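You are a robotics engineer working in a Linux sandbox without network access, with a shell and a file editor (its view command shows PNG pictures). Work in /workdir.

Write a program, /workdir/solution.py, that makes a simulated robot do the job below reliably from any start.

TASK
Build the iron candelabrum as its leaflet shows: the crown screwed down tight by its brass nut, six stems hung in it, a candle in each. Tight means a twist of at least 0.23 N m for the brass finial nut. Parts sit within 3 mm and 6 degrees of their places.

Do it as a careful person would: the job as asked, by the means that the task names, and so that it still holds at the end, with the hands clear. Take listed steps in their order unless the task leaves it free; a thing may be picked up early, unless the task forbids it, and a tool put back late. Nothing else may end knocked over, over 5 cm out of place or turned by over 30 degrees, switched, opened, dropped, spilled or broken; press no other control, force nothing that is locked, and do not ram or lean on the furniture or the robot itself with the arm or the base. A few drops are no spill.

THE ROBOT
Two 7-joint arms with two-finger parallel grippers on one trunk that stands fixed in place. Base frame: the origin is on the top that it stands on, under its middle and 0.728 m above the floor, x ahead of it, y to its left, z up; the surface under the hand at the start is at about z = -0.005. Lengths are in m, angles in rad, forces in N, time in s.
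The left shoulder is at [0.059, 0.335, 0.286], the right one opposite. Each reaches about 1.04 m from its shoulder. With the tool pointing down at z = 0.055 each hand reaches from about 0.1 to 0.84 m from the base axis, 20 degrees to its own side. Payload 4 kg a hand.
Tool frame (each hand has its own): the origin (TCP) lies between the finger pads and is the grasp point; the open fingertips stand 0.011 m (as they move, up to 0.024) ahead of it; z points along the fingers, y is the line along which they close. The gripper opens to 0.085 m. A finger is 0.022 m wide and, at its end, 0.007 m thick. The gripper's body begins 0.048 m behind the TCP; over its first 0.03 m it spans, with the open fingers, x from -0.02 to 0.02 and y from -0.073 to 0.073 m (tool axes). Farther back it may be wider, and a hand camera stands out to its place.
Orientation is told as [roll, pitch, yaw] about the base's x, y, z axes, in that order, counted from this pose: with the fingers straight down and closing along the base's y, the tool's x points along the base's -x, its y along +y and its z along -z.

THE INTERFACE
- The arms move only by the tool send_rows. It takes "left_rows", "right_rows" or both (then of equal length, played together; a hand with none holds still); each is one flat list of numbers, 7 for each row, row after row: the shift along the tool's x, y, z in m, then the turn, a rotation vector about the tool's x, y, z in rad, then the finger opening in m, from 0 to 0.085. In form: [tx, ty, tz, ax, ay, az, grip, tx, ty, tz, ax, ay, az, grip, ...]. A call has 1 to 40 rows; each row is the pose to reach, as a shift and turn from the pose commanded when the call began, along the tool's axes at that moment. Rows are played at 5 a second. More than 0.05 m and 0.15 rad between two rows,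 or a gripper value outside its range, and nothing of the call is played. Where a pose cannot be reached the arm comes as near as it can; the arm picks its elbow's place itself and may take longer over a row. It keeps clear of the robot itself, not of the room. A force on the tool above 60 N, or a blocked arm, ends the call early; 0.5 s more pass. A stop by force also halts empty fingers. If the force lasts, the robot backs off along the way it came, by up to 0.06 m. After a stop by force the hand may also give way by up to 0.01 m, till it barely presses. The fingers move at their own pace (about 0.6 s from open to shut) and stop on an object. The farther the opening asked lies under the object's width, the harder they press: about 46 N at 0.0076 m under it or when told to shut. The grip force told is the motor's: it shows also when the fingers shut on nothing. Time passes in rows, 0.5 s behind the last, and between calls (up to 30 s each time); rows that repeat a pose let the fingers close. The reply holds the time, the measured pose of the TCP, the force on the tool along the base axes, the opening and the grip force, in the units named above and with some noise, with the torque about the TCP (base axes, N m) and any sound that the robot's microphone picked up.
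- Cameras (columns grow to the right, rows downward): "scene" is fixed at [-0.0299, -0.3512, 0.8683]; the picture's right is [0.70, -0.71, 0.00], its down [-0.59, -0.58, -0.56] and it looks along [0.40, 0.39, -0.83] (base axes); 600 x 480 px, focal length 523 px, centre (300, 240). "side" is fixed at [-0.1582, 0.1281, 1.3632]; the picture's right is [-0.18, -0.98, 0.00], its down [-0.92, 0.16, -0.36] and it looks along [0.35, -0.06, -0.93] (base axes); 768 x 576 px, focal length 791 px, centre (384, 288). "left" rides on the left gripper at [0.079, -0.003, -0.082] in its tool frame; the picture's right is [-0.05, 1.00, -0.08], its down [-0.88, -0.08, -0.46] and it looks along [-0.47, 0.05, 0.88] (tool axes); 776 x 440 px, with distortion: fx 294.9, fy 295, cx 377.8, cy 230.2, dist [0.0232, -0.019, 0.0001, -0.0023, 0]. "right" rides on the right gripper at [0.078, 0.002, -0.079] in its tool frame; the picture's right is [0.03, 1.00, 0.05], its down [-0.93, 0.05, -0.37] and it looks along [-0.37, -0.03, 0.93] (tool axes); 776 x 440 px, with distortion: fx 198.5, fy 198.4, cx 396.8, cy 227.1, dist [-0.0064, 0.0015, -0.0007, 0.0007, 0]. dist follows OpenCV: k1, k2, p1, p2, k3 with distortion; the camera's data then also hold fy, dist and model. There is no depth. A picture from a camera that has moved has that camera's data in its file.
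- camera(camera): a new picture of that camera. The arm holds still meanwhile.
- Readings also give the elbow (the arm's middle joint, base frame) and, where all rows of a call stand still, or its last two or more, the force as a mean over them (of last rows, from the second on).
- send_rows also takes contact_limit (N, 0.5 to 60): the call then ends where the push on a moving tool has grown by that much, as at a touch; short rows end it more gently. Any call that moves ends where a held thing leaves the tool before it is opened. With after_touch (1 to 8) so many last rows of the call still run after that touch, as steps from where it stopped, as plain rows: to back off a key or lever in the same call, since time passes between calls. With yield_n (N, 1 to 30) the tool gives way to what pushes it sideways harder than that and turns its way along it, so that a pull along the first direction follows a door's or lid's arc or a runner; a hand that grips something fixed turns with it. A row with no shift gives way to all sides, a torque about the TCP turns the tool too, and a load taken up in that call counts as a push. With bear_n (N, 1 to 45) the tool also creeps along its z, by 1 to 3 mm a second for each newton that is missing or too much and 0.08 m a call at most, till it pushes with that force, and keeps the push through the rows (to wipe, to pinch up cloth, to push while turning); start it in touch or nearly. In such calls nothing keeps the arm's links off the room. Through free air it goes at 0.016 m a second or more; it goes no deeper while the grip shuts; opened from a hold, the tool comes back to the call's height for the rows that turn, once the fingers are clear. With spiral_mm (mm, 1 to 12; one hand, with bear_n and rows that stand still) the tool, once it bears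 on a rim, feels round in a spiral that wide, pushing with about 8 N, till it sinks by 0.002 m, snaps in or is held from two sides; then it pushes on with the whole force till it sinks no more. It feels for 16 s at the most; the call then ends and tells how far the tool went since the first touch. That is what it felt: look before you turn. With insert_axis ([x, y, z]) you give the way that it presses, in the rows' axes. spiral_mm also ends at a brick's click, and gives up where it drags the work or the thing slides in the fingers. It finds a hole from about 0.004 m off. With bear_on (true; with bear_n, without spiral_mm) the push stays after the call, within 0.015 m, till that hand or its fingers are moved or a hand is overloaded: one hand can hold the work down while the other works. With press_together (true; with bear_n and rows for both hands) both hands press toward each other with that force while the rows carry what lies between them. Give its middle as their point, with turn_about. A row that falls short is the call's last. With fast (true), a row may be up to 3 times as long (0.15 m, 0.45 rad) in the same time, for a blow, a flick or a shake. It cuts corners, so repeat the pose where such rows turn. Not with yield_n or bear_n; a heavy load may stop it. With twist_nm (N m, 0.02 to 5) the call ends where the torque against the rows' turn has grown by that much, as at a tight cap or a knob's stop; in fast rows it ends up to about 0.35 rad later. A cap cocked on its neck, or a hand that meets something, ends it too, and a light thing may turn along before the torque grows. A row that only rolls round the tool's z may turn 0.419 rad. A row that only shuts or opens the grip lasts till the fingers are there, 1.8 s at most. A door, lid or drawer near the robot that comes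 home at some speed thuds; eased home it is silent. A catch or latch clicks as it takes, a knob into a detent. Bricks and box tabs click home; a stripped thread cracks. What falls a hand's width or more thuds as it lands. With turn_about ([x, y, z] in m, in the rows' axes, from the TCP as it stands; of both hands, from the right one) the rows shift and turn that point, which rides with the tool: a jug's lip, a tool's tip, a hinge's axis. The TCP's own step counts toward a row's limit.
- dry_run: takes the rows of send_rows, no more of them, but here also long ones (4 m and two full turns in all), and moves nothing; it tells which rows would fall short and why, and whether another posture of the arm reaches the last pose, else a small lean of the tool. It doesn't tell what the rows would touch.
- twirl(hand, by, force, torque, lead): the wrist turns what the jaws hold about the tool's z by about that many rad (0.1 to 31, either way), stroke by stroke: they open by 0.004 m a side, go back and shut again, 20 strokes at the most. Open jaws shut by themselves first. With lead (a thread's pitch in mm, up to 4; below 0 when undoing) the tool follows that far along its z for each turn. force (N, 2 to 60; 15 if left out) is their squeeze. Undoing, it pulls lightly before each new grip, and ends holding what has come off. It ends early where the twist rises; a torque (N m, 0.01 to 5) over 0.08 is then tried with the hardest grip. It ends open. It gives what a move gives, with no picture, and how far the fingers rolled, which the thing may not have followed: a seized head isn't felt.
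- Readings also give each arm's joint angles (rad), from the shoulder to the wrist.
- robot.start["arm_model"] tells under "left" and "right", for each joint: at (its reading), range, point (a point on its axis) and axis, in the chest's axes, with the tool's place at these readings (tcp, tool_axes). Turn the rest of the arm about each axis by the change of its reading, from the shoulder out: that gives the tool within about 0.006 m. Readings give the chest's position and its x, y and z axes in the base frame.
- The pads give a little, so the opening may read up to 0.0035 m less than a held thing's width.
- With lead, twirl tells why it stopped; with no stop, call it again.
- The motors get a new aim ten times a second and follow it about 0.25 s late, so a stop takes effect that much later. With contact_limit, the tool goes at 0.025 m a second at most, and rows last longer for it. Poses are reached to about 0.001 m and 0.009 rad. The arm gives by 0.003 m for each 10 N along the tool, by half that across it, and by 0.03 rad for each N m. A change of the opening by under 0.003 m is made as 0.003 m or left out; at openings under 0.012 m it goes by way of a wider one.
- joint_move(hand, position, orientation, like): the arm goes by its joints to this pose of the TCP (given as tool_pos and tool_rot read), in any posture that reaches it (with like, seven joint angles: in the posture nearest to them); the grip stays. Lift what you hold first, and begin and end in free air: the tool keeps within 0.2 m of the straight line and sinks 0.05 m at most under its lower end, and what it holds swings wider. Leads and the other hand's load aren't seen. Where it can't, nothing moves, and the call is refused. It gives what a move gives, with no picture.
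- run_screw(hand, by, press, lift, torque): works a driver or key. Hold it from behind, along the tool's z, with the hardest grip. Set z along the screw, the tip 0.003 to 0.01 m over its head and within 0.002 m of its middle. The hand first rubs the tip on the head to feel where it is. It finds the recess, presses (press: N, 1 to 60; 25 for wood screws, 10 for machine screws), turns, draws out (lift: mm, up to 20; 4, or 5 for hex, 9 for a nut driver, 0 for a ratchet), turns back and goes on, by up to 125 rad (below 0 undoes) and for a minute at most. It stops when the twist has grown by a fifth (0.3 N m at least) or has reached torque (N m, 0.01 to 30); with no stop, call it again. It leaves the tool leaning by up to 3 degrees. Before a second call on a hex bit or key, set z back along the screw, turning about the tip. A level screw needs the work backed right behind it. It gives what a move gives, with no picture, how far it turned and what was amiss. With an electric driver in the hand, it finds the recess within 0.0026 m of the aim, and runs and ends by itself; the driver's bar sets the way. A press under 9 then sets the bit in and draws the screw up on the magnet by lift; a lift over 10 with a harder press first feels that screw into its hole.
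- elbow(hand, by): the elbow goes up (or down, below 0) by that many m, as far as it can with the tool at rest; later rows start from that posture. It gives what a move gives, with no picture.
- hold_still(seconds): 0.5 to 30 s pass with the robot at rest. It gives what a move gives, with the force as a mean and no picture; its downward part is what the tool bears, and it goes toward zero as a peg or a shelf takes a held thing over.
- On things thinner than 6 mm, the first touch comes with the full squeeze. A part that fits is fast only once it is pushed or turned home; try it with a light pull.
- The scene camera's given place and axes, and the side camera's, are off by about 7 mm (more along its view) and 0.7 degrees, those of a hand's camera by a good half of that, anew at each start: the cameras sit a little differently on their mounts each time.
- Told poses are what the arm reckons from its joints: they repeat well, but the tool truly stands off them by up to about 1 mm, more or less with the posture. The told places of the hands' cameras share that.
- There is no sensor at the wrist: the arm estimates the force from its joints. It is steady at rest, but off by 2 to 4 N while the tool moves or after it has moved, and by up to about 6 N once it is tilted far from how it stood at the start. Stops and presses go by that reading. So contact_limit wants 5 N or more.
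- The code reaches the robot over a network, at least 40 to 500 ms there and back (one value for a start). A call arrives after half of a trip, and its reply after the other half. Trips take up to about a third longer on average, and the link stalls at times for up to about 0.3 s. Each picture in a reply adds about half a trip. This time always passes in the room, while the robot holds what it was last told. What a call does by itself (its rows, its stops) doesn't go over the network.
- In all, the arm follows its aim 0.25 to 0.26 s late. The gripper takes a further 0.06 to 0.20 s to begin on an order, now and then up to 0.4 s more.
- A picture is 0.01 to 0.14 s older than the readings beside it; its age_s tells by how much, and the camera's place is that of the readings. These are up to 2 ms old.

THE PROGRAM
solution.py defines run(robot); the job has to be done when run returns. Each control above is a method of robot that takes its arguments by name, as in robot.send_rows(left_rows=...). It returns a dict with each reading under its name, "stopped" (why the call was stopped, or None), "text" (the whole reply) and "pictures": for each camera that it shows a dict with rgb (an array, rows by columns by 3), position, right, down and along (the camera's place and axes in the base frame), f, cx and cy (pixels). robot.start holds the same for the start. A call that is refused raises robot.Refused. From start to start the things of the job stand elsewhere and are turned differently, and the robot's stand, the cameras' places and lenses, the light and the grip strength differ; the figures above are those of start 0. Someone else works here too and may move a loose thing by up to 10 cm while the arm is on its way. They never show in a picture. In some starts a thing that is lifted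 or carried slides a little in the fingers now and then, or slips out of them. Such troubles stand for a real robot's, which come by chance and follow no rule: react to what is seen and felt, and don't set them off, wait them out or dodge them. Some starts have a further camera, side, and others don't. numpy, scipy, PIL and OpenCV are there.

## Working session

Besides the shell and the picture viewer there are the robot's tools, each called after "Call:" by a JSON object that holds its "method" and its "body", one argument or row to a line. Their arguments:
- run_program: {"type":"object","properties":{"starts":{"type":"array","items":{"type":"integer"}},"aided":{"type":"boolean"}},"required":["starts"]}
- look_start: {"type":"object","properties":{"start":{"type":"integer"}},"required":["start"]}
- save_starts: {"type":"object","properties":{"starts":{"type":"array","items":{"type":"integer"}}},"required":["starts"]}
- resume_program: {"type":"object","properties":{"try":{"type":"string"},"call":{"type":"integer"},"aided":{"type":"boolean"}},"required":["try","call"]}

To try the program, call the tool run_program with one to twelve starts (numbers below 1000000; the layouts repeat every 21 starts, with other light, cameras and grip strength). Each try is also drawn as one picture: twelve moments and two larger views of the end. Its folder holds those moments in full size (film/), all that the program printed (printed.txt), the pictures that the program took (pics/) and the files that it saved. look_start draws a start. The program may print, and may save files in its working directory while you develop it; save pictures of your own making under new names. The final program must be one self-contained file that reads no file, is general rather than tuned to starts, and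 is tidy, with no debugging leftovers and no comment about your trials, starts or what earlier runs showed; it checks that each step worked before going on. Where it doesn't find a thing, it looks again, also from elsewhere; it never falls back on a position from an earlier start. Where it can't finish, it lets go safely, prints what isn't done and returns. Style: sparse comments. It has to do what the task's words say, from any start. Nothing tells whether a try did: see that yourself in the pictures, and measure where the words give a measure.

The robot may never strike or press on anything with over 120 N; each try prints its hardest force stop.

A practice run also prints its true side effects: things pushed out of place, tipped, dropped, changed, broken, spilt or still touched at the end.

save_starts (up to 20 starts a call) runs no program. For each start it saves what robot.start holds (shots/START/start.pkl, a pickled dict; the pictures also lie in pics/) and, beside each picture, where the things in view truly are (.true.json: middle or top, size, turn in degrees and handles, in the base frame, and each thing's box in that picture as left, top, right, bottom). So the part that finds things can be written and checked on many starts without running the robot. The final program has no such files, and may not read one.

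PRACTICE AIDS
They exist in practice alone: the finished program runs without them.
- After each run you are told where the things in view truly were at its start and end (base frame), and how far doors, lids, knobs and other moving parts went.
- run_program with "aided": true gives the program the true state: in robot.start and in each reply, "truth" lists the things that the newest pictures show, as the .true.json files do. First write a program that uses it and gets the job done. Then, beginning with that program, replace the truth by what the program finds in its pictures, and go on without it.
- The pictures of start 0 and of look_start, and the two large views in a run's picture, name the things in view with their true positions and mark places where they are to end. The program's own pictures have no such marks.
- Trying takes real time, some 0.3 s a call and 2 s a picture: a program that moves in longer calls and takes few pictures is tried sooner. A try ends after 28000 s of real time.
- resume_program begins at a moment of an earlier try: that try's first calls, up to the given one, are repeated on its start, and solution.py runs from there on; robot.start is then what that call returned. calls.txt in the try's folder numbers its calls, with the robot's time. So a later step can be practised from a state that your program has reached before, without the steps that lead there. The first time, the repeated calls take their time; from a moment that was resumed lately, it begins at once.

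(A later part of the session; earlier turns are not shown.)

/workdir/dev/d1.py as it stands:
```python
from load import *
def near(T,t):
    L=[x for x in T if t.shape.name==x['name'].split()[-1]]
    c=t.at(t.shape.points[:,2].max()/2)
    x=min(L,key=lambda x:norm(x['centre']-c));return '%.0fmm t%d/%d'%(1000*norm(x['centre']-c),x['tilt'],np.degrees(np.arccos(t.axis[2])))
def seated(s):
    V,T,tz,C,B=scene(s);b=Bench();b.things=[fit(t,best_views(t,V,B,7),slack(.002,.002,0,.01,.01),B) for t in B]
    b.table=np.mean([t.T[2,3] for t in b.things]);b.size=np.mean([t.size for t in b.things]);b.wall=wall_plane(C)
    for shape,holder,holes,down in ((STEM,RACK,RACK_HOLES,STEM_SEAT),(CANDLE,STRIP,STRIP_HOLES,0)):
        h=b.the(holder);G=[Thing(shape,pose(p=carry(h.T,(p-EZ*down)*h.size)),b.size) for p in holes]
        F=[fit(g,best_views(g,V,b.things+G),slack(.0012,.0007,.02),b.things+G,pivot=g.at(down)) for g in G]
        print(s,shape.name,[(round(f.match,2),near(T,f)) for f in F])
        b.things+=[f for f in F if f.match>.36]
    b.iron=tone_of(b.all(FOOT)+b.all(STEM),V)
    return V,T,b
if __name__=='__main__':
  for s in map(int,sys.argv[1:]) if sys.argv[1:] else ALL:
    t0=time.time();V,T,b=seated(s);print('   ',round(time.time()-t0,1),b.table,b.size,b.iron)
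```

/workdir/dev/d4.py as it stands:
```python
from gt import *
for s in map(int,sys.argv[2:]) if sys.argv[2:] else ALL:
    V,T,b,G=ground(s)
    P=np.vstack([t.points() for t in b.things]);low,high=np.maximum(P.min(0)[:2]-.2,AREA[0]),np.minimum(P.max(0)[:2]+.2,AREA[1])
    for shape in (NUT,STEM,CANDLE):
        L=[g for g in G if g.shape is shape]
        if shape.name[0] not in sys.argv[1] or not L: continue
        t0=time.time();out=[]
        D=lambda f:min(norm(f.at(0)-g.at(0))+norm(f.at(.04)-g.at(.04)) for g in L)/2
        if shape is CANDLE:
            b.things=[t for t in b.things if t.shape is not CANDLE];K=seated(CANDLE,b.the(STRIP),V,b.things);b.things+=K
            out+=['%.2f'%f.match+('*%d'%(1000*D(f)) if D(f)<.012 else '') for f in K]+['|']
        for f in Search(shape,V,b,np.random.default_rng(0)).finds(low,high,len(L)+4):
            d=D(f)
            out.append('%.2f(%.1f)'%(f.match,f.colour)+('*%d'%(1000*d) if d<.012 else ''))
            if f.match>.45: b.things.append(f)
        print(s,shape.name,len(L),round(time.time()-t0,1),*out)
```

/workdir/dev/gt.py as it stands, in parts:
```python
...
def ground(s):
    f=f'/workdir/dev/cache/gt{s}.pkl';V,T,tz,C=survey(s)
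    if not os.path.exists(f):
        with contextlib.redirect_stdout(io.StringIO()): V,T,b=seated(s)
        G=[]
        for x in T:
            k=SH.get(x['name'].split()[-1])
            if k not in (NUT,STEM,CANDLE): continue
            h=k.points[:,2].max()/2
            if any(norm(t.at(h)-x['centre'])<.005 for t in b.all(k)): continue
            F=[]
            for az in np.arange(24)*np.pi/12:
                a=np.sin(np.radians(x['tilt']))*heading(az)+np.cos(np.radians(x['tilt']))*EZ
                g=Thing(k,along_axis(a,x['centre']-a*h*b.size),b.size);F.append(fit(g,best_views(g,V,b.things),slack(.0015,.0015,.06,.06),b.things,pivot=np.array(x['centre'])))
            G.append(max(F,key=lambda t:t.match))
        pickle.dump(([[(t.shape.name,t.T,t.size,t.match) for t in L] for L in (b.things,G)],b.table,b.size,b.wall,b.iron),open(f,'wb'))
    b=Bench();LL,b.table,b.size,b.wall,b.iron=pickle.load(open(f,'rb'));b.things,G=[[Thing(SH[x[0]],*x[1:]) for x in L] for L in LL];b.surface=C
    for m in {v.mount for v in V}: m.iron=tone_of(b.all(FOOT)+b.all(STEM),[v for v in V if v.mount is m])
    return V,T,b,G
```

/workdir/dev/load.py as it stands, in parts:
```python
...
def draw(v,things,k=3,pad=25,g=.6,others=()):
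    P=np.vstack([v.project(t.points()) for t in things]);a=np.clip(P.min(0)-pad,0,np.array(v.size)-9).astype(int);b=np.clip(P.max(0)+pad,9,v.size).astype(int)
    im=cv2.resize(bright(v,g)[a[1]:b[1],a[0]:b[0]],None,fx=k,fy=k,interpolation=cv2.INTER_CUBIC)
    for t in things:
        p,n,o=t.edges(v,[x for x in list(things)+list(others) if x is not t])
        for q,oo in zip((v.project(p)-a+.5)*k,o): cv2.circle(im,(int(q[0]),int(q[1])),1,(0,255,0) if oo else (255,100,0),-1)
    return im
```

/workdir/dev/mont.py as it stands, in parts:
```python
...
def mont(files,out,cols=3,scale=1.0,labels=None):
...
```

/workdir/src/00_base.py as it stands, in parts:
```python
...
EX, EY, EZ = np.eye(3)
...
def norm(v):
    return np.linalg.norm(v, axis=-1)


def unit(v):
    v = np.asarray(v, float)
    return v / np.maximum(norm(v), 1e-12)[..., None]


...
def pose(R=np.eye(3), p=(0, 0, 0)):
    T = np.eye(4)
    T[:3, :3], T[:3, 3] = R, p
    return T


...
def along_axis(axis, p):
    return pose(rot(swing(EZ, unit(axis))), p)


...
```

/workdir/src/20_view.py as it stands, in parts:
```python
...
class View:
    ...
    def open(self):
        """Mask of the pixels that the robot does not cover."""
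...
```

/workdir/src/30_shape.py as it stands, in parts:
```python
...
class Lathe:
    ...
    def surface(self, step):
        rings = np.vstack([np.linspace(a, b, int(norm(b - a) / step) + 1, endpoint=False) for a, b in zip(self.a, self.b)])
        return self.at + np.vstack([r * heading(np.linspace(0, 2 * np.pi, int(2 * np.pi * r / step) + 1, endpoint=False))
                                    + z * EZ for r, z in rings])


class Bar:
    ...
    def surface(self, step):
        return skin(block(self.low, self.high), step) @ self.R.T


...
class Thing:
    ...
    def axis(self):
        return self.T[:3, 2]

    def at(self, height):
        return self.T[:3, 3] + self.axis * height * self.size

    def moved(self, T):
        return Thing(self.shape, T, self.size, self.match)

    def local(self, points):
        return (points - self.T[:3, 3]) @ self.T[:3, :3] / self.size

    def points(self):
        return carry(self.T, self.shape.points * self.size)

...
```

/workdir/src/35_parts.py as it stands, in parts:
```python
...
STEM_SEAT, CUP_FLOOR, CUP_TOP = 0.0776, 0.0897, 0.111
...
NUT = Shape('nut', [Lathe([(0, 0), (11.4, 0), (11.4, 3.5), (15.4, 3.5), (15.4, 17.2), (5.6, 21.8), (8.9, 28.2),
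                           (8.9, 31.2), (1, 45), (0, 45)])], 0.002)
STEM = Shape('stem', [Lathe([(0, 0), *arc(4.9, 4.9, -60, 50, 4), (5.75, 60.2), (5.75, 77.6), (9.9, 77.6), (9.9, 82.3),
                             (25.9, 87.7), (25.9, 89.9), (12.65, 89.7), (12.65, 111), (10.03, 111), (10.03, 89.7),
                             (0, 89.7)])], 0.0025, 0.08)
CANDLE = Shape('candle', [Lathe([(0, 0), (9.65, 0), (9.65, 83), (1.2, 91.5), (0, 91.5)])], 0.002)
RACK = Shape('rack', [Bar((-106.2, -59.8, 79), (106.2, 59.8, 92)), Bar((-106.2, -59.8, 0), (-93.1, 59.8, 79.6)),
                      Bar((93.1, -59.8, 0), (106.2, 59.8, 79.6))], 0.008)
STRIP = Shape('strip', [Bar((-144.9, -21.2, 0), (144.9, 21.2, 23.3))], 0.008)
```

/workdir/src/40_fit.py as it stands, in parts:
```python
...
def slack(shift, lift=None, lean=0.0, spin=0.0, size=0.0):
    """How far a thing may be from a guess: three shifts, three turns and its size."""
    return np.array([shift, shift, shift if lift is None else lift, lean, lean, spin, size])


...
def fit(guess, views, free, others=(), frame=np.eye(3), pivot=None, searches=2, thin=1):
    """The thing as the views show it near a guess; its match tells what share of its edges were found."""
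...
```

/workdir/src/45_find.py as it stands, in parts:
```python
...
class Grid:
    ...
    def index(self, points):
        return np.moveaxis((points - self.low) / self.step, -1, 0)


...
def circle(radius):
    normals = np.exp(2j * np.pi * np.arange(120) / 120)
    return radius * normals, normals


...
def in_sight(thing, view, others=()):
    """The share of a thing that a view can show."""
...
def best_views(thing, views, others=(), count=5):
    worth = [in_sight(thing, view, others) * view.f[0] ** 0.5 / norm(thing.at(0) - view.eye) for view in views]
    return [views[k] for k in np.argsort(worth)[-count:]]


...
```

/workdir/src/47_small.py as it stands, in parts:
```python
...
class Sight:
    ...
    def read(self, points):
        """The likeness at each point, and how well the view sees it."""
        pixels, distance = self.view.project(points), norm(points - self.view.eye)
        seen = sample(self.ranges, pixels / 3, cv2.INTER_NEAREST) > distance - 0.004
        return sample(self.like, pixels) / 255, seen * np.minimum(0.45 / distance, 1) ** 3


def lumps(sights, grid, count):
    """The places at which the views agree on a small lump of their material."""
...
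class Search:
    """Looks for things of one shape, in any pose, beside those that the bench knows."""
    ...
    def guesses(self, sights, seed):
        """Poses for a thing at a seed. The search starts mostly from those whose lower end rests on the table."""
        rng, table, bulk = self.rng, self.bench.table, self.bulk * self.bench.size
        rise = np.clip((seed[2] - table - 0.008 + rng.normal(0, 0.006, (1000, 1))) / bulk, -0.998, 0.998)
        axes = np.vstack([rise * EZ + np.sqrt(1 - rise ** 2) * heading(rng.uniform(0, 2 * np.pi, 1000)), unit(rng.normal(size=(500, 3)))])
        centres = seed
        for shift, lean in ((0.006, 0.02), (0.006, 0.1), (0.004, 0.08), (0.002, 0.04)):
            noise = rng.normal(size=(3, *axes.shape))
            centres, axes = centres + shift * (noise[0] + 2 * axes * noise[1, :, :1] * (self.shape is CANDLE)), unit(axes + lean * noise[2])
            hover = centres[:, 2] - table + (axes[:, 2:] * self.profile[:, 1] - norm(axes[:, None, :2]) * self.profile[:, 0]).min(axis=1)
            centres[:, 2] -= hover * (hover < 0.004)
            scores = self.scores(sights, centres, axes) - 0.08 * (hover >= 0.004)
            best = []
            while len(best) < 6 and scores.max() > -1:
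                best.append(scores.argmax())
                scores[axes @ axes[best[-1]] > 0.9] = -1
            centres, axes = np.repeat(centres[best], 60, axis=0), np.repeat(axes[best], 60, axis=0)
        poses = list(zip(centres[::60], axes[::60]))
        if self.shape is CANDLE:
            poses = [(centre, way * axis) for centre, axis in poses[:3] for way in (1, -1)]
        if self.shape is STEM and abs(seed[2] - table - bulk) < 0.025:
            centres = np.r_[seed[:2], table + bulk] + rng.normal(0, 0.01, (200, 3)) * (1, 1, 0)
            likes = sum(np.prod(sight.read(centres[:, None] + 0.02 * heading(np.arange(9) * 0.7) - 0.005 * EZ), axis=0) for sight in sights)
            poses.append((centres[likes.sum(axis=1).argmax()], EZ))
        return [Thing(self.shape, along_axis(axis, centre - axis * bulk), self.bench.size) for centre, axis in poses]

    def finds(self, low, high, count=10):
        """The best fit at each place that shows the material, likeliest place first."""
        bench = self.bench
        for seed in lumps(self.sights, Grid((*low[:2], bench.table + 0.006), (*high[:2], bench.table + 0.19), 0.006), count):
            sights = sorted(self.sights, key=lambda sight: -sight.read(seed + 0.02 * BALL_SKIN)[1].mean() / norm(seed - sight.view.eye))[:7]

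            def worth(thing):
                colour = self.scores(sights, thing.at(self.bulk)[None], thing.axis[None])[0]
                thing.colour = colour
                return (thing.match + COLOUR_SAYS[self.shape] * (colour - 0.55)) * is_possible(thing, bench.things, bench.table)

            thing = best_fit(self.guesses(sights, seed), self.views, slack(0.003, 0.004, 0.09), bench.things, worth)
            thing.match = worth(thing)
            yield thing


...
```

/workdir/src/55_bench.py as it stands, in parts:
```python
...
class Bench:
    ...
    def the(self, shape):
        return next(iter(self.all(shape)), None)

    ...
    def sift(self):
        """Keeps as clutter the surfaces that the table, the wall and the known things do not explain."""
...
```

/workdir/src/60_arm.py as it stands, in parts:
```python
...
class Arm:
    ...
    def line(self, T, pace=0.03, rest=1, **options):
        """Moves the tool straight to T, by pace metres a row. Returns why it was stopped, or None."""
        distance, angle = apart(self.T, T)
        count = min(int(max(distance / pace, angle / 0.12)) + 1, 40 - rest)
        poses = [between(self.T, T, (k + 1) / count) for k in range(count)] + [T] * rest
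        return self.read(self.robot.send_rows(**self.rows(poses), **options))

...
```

```bash
cd /workdir && sed -i 's/seated(s)/setup(s)/' dev/d1.py dev/gt.py && python - <<'E'
p='/workdir/src/47_small.py';s=open(p).read()
a,b=s.index("        if self.shape is STEM and abs"),s.index("    def finds(")
s=s[:a]+'''        guesses = [Thing(self.shape, along_axis(axis, centre - axis * bulk), self.bench.size) for centre, axis in poses]
        if self.shape is STEM and abs(seed[2] - table - bulk) < 0.025:
            standing = guesses[0].moved(pose(p=(*seed[:2], table)))
            guesses.append(fit(standing, [sight.view for sight in sights], slack(0.009, 0.001), self.bench.things, searches=3, thin=2))
        return guesses

'''+s[b:]
open(p,'w').write(s)
E
export OMP_NUM_THREADS=1 OPENBLAS_NUM_THREADS=1; (python dev/d4.py nsc 10 4 7 17 12 > /tmp/o1 & python dev/d4.py nsc 22 15 6 19 14 > /tmp/o2; wait; cat /tmp/o1 /tmp/o2)
```

```text
10 nut 1 5.2 0.53(0.7)*0 0.17(0.4) -0.00(0.1) -0.00(0.0) -0.00(0.1)
10 stem 2 7.2 0.57(0.6)*0 0.64(0.4)*0 0.23(-0.0) 0.20(-0.0) 0.22(-0.2) 0.25(-0.0)
4 nut 1 4.7 0.54(0.7)*0 -0.05(0.2) -0.00(-0.1) -0.00(-0.1) 0.00(0.3)
4 stem 3 6.9 0.64(0.6)*0 0.62(0.5)*0 0.20(0.3) 0.22(0.1) 0.21(0.1) 0.00(0.0) 0.25(0.1)
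7 nut 1 3.6 0.58(0.7)*1 -0.00(0.0) -0.00(-0.1) -0.00(0.2) -0.00(-0.1)
7 stem 1 5.0 0.65(0.6)*0 0.28(0.1) 0.23(-0.0) 0.00(0.1) 0.26(0.1)
17 nut 1 4.2 0.61(0.8)*0 0.00(0.2) -0.00(-0.0) -0.00(0.0) -0.13(0.0)
17 stem 1 4.6 0.58(0.5)*0 0.24(-0.2) 0.17(-0.1) 0.00(-0.1) 0.20(-0.3)
17 candle 2 8.7 0.66 0.62 0.71*0 0.59 0.60 | 0.85(0.8)*0 0.32(0.4) -0.06(0.1) -0.05(-0.0) 0.15(0.0) 0.03(0.2)
12 nut 1 3.9 0.59(0.7)*0 0.00(0.2) -0.00(-0.2) -0.00(0.1) -0.00(-0.1)
12 stem 2 5.6 0.61(0.6)*0 0.60(0.6)*0 0.22(-0.0) 0.00(0.1) 0.18(-0.0) 0.22(-0.1)
12 candle 1 6.5 0.55 0.63*2 0.59 0.60 0.59 0.55 | 0.14(0.5) 0.16(0.5) 0.07(0.1) 0.05(0.2) 0.23(0.4)
22 nut 1 4.4 0.63(0.8)*0 0.01(0.2) -0.00(-0.1) -0.00(-0.1) 0.00(0.4)
22 stem 2 6.3 0.70(0.6)*0 0.68(0.1)*0 0.24(-0.1) 0.00(0.1) 0.20(-0.0) 0.00(0.0)
15 nut 1 4.6 0.55(0.7)*0 -0.00(0.2) -0.00(0.0) -0.00(0.0) -0.10(0.2)
15 stem 4 7.6 0.56(0.6)*0 0.58(0.4)*0 0.57(0.4)*0 0.46(0.3)*0 0.27(0.1) 0.24(0.0) 0.21(0.2) 0.16(-0.0)
15 candle 2 8.4 0.57*0 0.49*0 0.56 0.64 0.58 0.56 | 0.07(0.2) 0.03(0.1) 0.00(0.3) 0.00(0.3) 0.17(0.1) 0.10(0.2)
6 nut 1 4.5 0.40(0.6)*0 0.02(0.3) -0.00(0.1) 0.00(0.3) -0.03(0.2)
6 stem 2 7.2 0.66(0.1)*0 0.65(0.5)*0 0.22(0.0) 0.23(0.0) 0.22(-0.1) 0.00(0.1)
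19 nut 1 4.5 0.55(0.6)*0 0.02(0.2) 0.00(0.3) -0.17(-0.0) 0.00(0.3)
19 stem 2 5.8 0.67(0.5)*0 0.59(0.5)*0 0.20(0.1) 0.25(0.1) 0.25(0.1) 0.24(0.1)
14 nut 1 3.6 0.60(0.8)*0 -0.00(0.1) -0.00(0.1) 0.08(0.2) -0.00(-0.1)
14 stem 2 5.3 0.67(0.5)*0 0.67(0.6)*0 0.27(0.1) 0.25(0.0) 0.19(-0.0) 0.00(0.1)
```

```bash
cd /workdir && cat > /tmp/x.py <<'E'
import sys;sys.path.insert(0,'/workdir/dev')
from gt import *
V,T,b,G=ground(4);g=[g for g in G if g.shape is STEM and g.axis[2]>.9][0]
S=Search(STEM,V,b,np.random.default_rng(0));low,high=g.at(0)-.15,g.at(0)+.15
print(g.at(.094),b.table)
for sd in lumps(S.sights,Grid((*low[:2],b.table+.006),(*high[:2],b.table+.19),.006),4):
    print(sd-g.at(.094))
    st=g.moved(pose(p=(*sd[:2],b.table)));f=fit(st,best_views(st,V,b.things,7),slack(.009,.001),b.things,searches=3,thin=2);print(f.match,f.at(0)-g.at(0))
E
python /tmp/x.py
```

```text
[ 0.3837 -0.592   0.1018] -0.004888947982236054
[-0.0007  0.0097  0.0013]
0.2364407372077343 [-0.0006 -0.0012 -0.0156]
[ 0.1493 -0.0143 -0.0767]
0.10957456604952524 [ 0.1524 -0.0106 -0.0144]
[-0.0487  0.0817  0.0853]
0.10867470171806855 [-0.0425  0.0771 -0.014 ]
[0.0893 0.1057 0.0433]
0.1347473862150948 [ 0.1036  0.1069 -0.0142]
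```

```bash
cd /workdir && cat > /tmp/x.py <<'E'
import sys;sys.path.insert(0,'/workdir/dev')
from gt import *
ims=[]
for s in (4,6,22):
    V,T,b,G=ground(s);g=[g for g in G if g.shape is STEM and g.axis[2]>.9][0];r=b.the(RACK)
    print(s,r.local(g.at(0))*1000,r.local(g.at(STEM_SEAT))*1000)
    W=[v for v in V if in_sight(g,v,b.things)>.7]
    for v in sorted(W,key=lambda v:unit(v.eye-g.at(.05))[2]+norm(v.eye-g.at(.05))*.5)[:4]:
        im=draw(v,[g],6,22,others=b.things);ims.append(cv2.resize(im,None,fx=330/max(im.shape),fy=330/max(im.shape),interpolation=cv2.INTER_AREA))
mont(ims,'/workdir/v/a.png',4)
E
python /tmp/x.py
```

```text
4 [-111.3051   48.3367   13.9537] [-114.4334   48.0866   91.6999]
6 [-99.1308 -64.6123  14.5082] [-98.8302 -66.5346  91.9854]
22 [111.3491 -52.0902  14.1955] [113.6239 -51.4331  91.8066]
```

View /workdir/v/a.png

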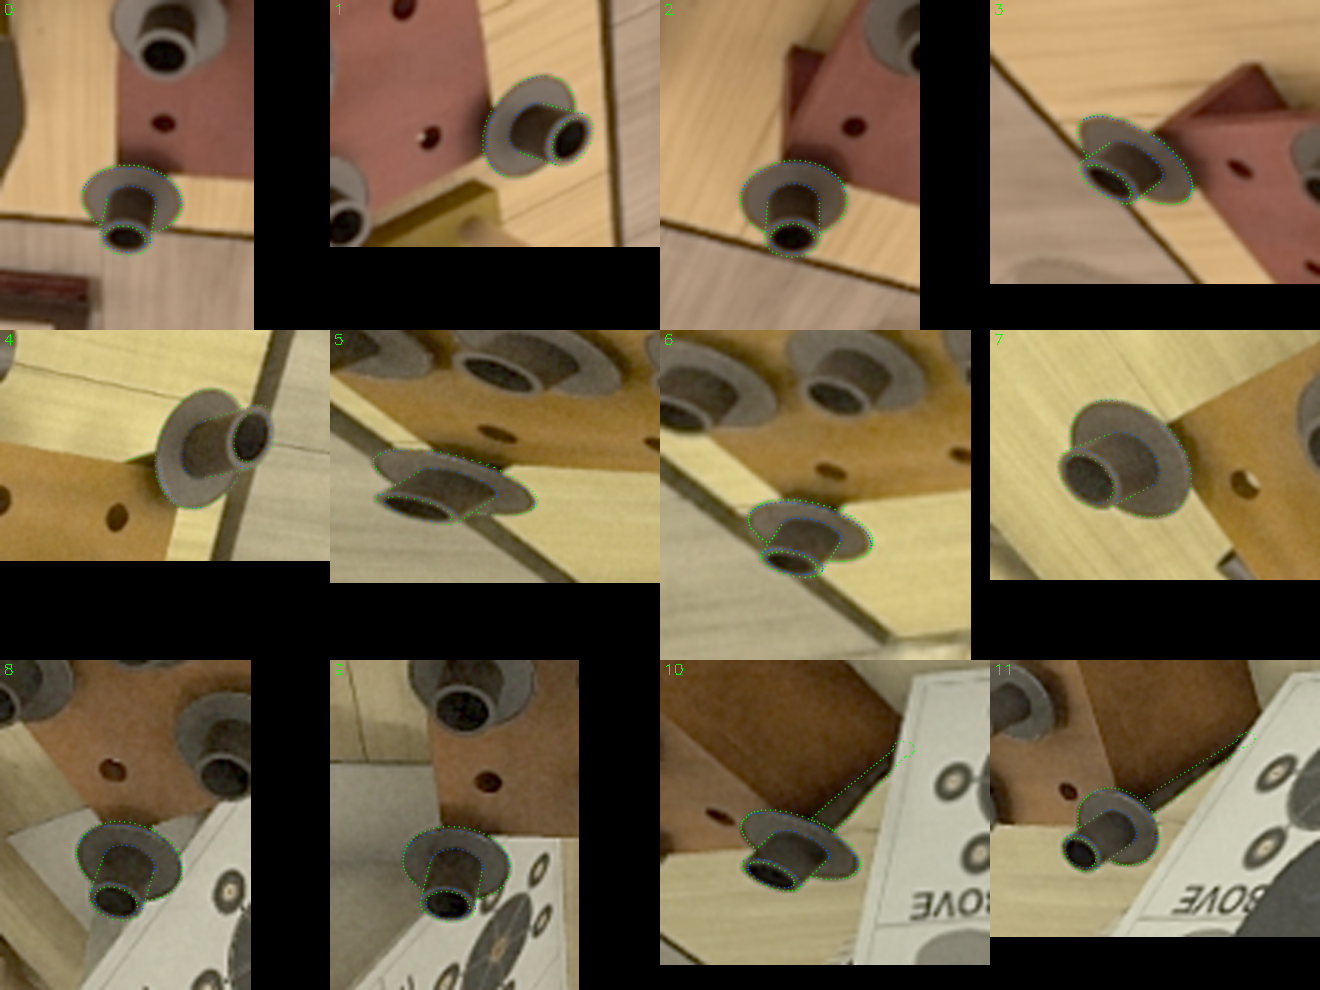

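```bash
cd /workdir && python - <<'E'
p='/workdir/src/47_small.py';s=open(p).read()
a,b=s.index("        if self.shape is STEM and abs"),s.index("        return guesses\n")
s=s[:a]+'''        if self.shape is STEM and seed[2] > table + 0.07:
            hanging = guesses[0].moved(pose(p=seed - EZ * bulk))
            guesses.append(fit(hanging, [sight.view for sight in sights], slack(0.008, 0.006), self.bench.things, searches=3, thin=2))
'''+s[b:]
open(p,'w').write(s)
E
export OMP_NUM_THREADS=1 OPENBLAS_NUM_THREADS=1; python dev/d4.py s 4 6 22; grep -n "twirl\|def run\|bear_n\|spiral" dev/e[3-6].py | head -30; cat dev/e6.py | head -70
```

```text
4 stem 3 6.3 0.64(0.6)*0 0.62(0.5)*0 0.64(0.1)*0 0.22(0.1) 0.21(0.1) 0.00(0.0) 0.25(0.1)
6 stem 2 5.8 0.65(0.1)*0 0.65(0.5)*0 0.22(0.0) 0.23(0.0) 0.19(-0.1) 0.00(0.1)
22 stem 2 6.3 0.70(0.6)*0 0.68(0.1)*0 0.24(-0.1) 0.00(0.1) 0.20(-0.0) 0.00(0.0)
dev/e3.py:1:def run(robot):
dev/e3.py:31:    R.move(hold=3,bear_n=6,spiral_mm=2);nut=held(R,nut,M0);M0=R.M
dev/e3.py:33:        R.take(robot.twirl(hand='right',by=12,force=20,lead=1.25,torque=0.3));R.T=R.M;R.g=R.r['right_gripper_width'];R.log('twirl');print(R.q)
dev/e3.py:51:    R.move(hold=3,bear_n=6,spiral_mm=2);C=held(R,C,M0);M0=R.M
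dev/e4.py:1:def run(robot):
dev/e4.py:8:    R.take(robot.twirl(hand='right',by=31,force=20,lead=1.25,torque=0.3));R.T=R.M;R.g=R.r['right_gripper_width'];R.log('twirl');state()
dev/e4.py:34:    R.move(hold=8,bear_n=6);C=held(R,C,M0);M0=R.M;R.move(shifted(R.T,EZ*.004),v=.001,hold=3);C=held(R,C,M0);M0=R.M;tell("stem",S,R);R.move(hold=12,bear_n=6);C=held(R,C,M0);M0=R.M
dev/e5.py:1:def run(robot):
dev/e5.py:15:        R.take(robot.twirl(hand='right',by=12,force=20,lead=1.25,torque=0.35));R.T=R.M;R.g=R.r['right_gripper_width'];R.log('twirl');print(R.r['stopped'],[k for k in R.r if not k.startswith(('left','right'))]);state()
dev/e5.py:38:    R.move(hold=8,bear_n=6);C=held(R,C,M0);M0=R.M;R.move(shifted(R.T,EZ*.004),v=.001,hold=3);C=held(R,C,M0);M0=R.M;tell("stem",S,R);R.move(hold=12,bear_n=6);C=held(R,C,M0);M0=R.M
dev/e6.py:32:def run(robot):
import pickle,time,resource
class Cell:
    def __init__(s,robot):
        s.robot=robot;s.arms=[Arm(robot,n) for n in('left','right')];s.table=0.0;s.wall=None;s.rng=np.random.default_rng(0);s.views=[];s.raw=[]
    def other(s,a): return s.arms[s.arms[0] is a]
    def body(s,a):
        o=s.other(a);return np.vstack([MAST_BALLS,a.column,o.column,o.links(),placed(o.T,o.hand())])
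    def obstacles(s,a):
        B=s.body(a);B=B[B[:,3]>0]
        return Obstacles([(B[B[:,3]==r,:3],r) for r in np.unique(B[:,3])],[(-EZ,-0.2)]+([s.wall] if s.wall else []))
    def snap(s,a):
        r=s.robot.camera(camera=a.name);args=(a.T,a.width,np.vstack([s.body(a),a.links()]))
        s.raw.append((a.name,{k:v for k,v in r['pictures'][a.name].items() if k!='rgb'},args,r.get('truth')))
        s.views.append(View(r['pictures'][a.name],a.mount,*args))
    def goto(s,a,Ts):
        ob=s.obstacles(a)
        for T in Ts:
            Q=a.chain.postures(T,(0,-.4,.4))
            if not len(Q): continue
            _,P,_=a.chain.forward(Q);H=placed(T,a.hand())
            ok=(np.minimum(ob.room(arm_balls(P)),self_gap(H,arm_balls(P)))>0.005)&(ob.room(H)>.005)&(a.chain.margin(Q).min(1)>.08)
            if not ok.any(): continue
            c=abs(Q-a.q).max(1)+.2*abs(Q-a.q).sum(1)+abs(Q[:,[2,4]]).sum(1)+100*~ok
            q=a.chain.solve(T,Q[c.argmin()]);t0=time.process_time()
            try:
                R=plan_route(a,q,ob,lambda b:10*np.maximum(0,.37-(b[...,2]-b[...,3]).min(-1)),s.rng);t1=time.process_time()
                for x,y in zip(R,R[1:]):
                    for z in short_legs(a.chain,x,y): a.jump(z)
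            except Trouble as e: print('TROUBLE',e);continue
            print(a.name,a.reply['t'],len(R),round(t1-t0,2),q.round(2),'dq',abs(a.q-q).max().round(2),[l for l in a.reply['text'].split('\n') if 'lean' in l]);return True
        print('none',Ts[0][:3,3])
def run(robot):
    c=Cell(robot);print(time.ctime())
    for a in c.arms: a.grip=WIDE;a.line(shifted(a.T,EZ*(.40-a.T[2,3])));print(a.T[:3,3])
    def stops(L):
        for x,y,yaw,pitch in L:
            for a in c.arms:
                p=np.array([x,y*a.side,.41])
                if c.wall: p-=c.wall[0]*max(0,p@c.wall[0]-c.wall[1]+.17)
                if c.goto(a,[tool_down(p,np.radians(yaw+d)*a.side)@pose(rot(-EY*np.radians(pitch*k))) for k in(1,.5,0) for d in(0,-20,20,-40,40)]): c.snap(a)
    def cal():
        t0=time.process_time();S,P=calibrate(c.views);c.table=table_height(S,P);c.wall=wall_plane(S,P)
        print('##',len(S),round(c.table,4),c.wall,[(a.mount.fix*1000).round(1) for a in c.arms],round(time.process_time()-t0,1))
    stops([(.28,.20,0,22),(.24,.30,15,20),(.20,.22,0,-15),(.27,.15,35,0)]);cal()
    if c.wall: stops([(.38,.16,100,-10),(.42,.27,-180,0),(.38,.40,-180,-25),(.30,.52,-150,-10)]);cal()
    pickle.dump(c.raw,open('raw.pkl','wb'));print(time.ctime(),resource.getrusage(0).ru_maxrss/1e3,' '*4000)
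```

```bash
cd /workdir && cat dev/e3.py | head -40; sed -n 14,45p dev/e5.py; cat > /tmp/x.py <<'E'
import sys;sys.path.insert(0,'/workdir/dev')
from gt import *
ims=[]
for s in ALL:
    V,T,b,G=ground(s);b.things+=G;b.sift()
    k=340;im=np.full((int(.95*k),int(1.5*k),3),255,np.uint8);px=lambda P:np.c_[(.7-P[:,1])*k,(.8-P[:,0])*k].astype(int)
    def dots(P,col):
        o=np.argsort(P[:,2])
        for p,z in zip(px(P[o]),P[o,2]): cv2.circle(im,tuple(map(int,p)),1,col(z),-1)
    J=cv2.applyColorMap(np.arange(256,dtype=np.uint8),cv2.COLORMAP_JET)[:,0]
    dots(b.surface[abs(b.surface[:,2]-b.table)<.01],lambda z:(225,225,225));dots(b.clutter,lambda z:tuple(map(int,J[int(np.clip(z/.35,0,1)*255)])))
    for t in b.things: dots(t.points()[::3],lambda z:{RACK:(150,150,200),STRIP:(150,200,150),CANDLE:(0,160,255),NUT:(200,0,200)}.get(t.shape,(0,0,0)))
    n,d=b.wall;t=np.cross(EZ,n);cv2.line(im,*[tuple(map(int,p)) for p in px(np.array([n*d+t,n*d-t]))],(0,0,0),1)
    for c in ((0,0,0),(.06,.33,0),(.06,-.33,0)): cv2.circle(im,tuple(map(int,px(np.array([c]))[0])),int(.05*k),(90,90,90),1)
    ims.append(im)
mont(ims[:9],'/workdir/v/a.png',3,1,[str(s) for s in ALL])
E
python /tmp/x.py
```

```text
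def run(robot):
    L=XArm(robot,'left');R=XArm(robot,'right');pi=np.pi;tz=-0.0048;f=np.array([.3456,.1243,tz])
    nut=Thing(NUT,along_axis([-.483,.876,0],[.1905,.1966,.0107]),1)
    G=min((grip_pose(nut,EZ,pi/2,0,.03,s) for s in (1,-1)),key=lambda T:apart(T,R.T)[1])
    R.move(shifted(G,EZ*.06),g=.05);R.move(G,v=.015,hold=1);nut=tell('nut',fit(nut,[see(R)],slack(.002,.0003,.005,.05)),R);M0=R.M
    R.move(g=0.0,hold=3);nut=held(R,nut,M0);M0=R.M
    R.move(shifted(G,EZ*.05),v=.02)
    spot=np.array([0.2,0.1,0]);D=shifted(turned(np.eye(4),EZ*np.radians(-215),nut.T[:3,3]),[.16-.19,0.2-.1966,0])
    D=shifted(turned(np.eye(4),EZ*np.radians(-100),nut.T[:3,3]),[.14-.19,0.0-.1966-.0,0])
    D=shifted(turned(np.eye(4),EZ*np.radians(-180+5),nut.T[:3,3]),[.17-.19,0.14-.1966,0])
    D=shifted(turned(np.eye(4),EZ*np.radians(150),nut.T[:3,3]),[.16-.19,0.2-.1966,0])
    R.move(shifted(G,EZ*.17),v=.02)
    R.jump(shifted(D@G,EZ*.17));R.move(shifted(D@G,EZ*.01),v=.02);R.move(shifted(D@G,-EZ*.003),v=.002,contact_limit=6);nut=held(R,nut,M0)
    R.move(g=.05,hold=2);R.move(shifted(R.T,EZ*.17))
    G=grip_pose(nut,EZ,pi/4,0.002,.03,1)
    R.jump(shifted(G,EZ*.15));R.move(shifted(G,-G[:3,2]*.03));R.move(G,v=.015,hold=1);nut=tell('nut',fit(nut,[see(R)],slack(.002,.0003,.005,.05)),R);M0=R.M
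    R.move(g=0.0,hold=3);R.move(shifted(G,EZ*.1),v=.02,hold=1);nut=held(R,nut,M0);M0=R.M
    sp=np.array([.16,-.05,tz]);H=bring(R,nut,sp)
    R.move(shifted(H,EZ*.1));R.move(shifted(H,EZ*.01),v=.02);R.move(shifted(H,-EZ*.003),v=.002,contact_limit=6);nut=held(R,nut,M0)
    R.move(g=.05,hold=2);R.move(shifted(R.T,-R.T[:3,2]*.03+EZ*.03),v=.015);v1=see(R);R.move(shifted(R.T,EZ*.1))
    G=tool_down(nut.T[:3,3]+EZ*(.004+fingertip(.03)),pi/2*3)
    R.jump(shifted(G,EZ*.15));R.move(shifted(G,EZ*.06),hold=1);nut=tell('nut',fit(nut,[v1,see(R)],slack(.002,.0003)),R)
    nut=nut.moved(pose(p=nut.T[:3,3]))
    G=tool_down(nut.T[:3,3]+EZ*(.004+fingertip(.03)),pi/2*3)
    R.move(G,v=.015,hold=1);M0=R.M;R.move(g=0.0,hold=3);R.move(shifted(G,EZ*.2),v=.03,hold=1);nut=held(R,nut,M0);M0=R.M
    R.move(shifted(R.M,f+EZ*(STUD_TOP+.03)-nut.T[:3,3]),hold=1);nut=held(R,nut,M0);M0=R.M
    cr=Thing(CROWN,pose(rot(EZ*np.radians(-7.8)),f+EZ*COLLAR_TOP),1);v=see(R)
    tell('crown',fit(cr,[v],slack(.002,.0005,0,.02),[nut]),R)
    R.move(shifted(R.M,f+EZ*(STUD_TOP+.004)-nut.T[:3,3]),v=.01,hold=1)
    R.move(shifted(R.T,-EZ*.02),v=.002,contact_limit=6);nut=held(R,nut,M0);M0=R.M
    R.move(hold=3,bear_n=6,spiral_mm=2);nut=held(R,nut,M0);M0=R.M
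    for k in range(2):
        R.take(robot.twirl(hand='right',by=12,force=20,lead=1.25,torque=0.3));R.T=R.M;R.g=R.r['right_gripper_width'];R.log('twirl');print(R.q)
        v=see(R);nut=tell('nut',fit(nut,[v],slack(.001,.004)),R);print([(x['name'][-5:],x['yaw']) for x in R.truth if x['name'][-4:] in('foot','ring')])
    R.move(g=.05,hold=2);R.move(shifted(R.T,EZ*.15))
    S=Thing(STEM,pose(p=[.3935,-.1704,tz+.0144]),1)
    G=grip_pose(S,EX,0,.093,.025,1)
    R.jump(shifted(G,EZ*.15));R.move(shifted(G,EZ*.03),hold=1);S=tell('stem',fit(S,[see(R)],slack(.002,.0005,.02)),R)
    G=grip_pose(S,EX,0,.093,.025,1);R.move(G,v=.015,hold=1);M0=R.M;R.move(g=0.0,hold=3);R.move(shifted(G,EZ*.16),v=.02,hold=1);S=held(R,S,M0);M0=R.M
    eye=carry(cr.T,EYES[5]+EZ*EYE_TOP)
    for k in range(2):
        R.take(robot.twirl(hand='right',by=12,force=20,lead=1.25,torque=0.35));R.T=R.M;R.g=R.r['right_gripper_width'];R.log('twirl');print(R.r['stopped'],[k for k in R.r if not k.startswith(('left','right'))]);state()
    R.move(g=0,hold=4)
    for k in range(4):
        R.move(R.T@pose(rot(EZ*0.01)),w=.01,hold=2)
    state()
    R.move(g=.045,hold=3);R.move(g=0,hold=4)
    R.move(R.T@pose(rot(EZ*0.2)),w=.01,twist_nm=0.35);state()
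    R.move(g=.05,hold=2);R.move(shifted(R.T,EZ*.08))
    S=Thing(STEM,pose(p=[.3935,-.1704,tz+.0144]),1)
    G=grip_pose(S,EX,0,.093,.025,-1)
    R.jump(shifted(G,EZ*.15));R.move(shifted(G,EZ*.03),hold=1);S=tell('stem',fit(S,[see(R)],slack(.002,.0005,.02)),R);print(R.q)
    G=grip_pose(S,EX,0,.093,.025,-1);R.move(G,v=.015,hold=1);M0=R.M;R.move(g=0.0,hold=3);R.move(shifted(G,EZ*.16),v=.02,hold=1);S=held(R,S,M0);M0=R.M
    eye=carry(cr.T,EYES[5]+EZ*EYE_TOP)
    R.move(bring(R,S,eye+EZ*.03),hold=1);S=held(R,S,M0);M0=R.M;cr=tell('crown',fit(cr,[see(R)],slack(.002,.0005,0,.1),[S]),R);eye=carry(cr.T,EYES[5]+EZ*EYE_TOP)
    R.move(bring(R,S,eye+EZ*.003),v=.01);R.move(shifted(R.T,-EZ*.085),v=.005,contact_limit=6);S=held(R,S,M0)
    R.move(g=.04,hold=2);R.move(shifted(R.T,EZ*.04),v=.015,hold=1);S=tell('stem',fit(S,[see(R)],slack(.001,.001,.03),[cr]),R);R.move(shifted(R.T,EZ*.08))
    C=Thing(CANDLE,pose(p=[.2614,-.1478,.001]),1)
    G=grip_pose(C,EX,0,.062,.019,-1)
    R.move(shifted(G,EZ*.17));R.move(shifted(G,EZ*.04),hold=1);C=tell('candle',fit(C,[see(R)],slack(.002,.0003,.01)),R)
    G=grip_pose(C,EX,0,.062,.019,-1);R.move(G,v=.015,hold=1);M0=R.M;R.move(g=0.015,hold=3);R.move(shifted(G,EZ*.03),v=.005);R.move(shifted(G,EZ*.2),v=.02,hold=1);C=held(R,C,M0);M0=R.M
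    R.move(bring(R,C,S.at(CUP_TOP+.03)),hold=1);C=held(R,C,M0);M0=R.M;S=tell('stem',fit(S,[see(R)],slack(.001,.0003,.01),[cr,C]),R)
    R.move(bring(R,C,S.at(CUP_TOP+.004)),v=.01,hold=1);C=held(R,C,M0);M0=R.M
    R.move(shifted(R.T,-EZ*.03),v=.002,contact_limit=6);C=held(R,C,M0);M0=R.M
    R.move(hold=8,bear_n=6);C=held(R,C,M0);M0=R.M;R.move(shifted(R.T,EZ*.004),v=.001,hold=3);C=held(R,C,M0);M0=R.M;tell("stem",S,R);R.move(hold=12,bear_n=6);C=held(R,C,M0);M0=R.M
    R.move(g=.035,hold=2);R.move(shifted(R.T,EZ*.06),v=.015,hold=1);tell('candle',fit(C,[see(R)],slack(.001,.003,.03),[S]),R);print(' '*4000)
```

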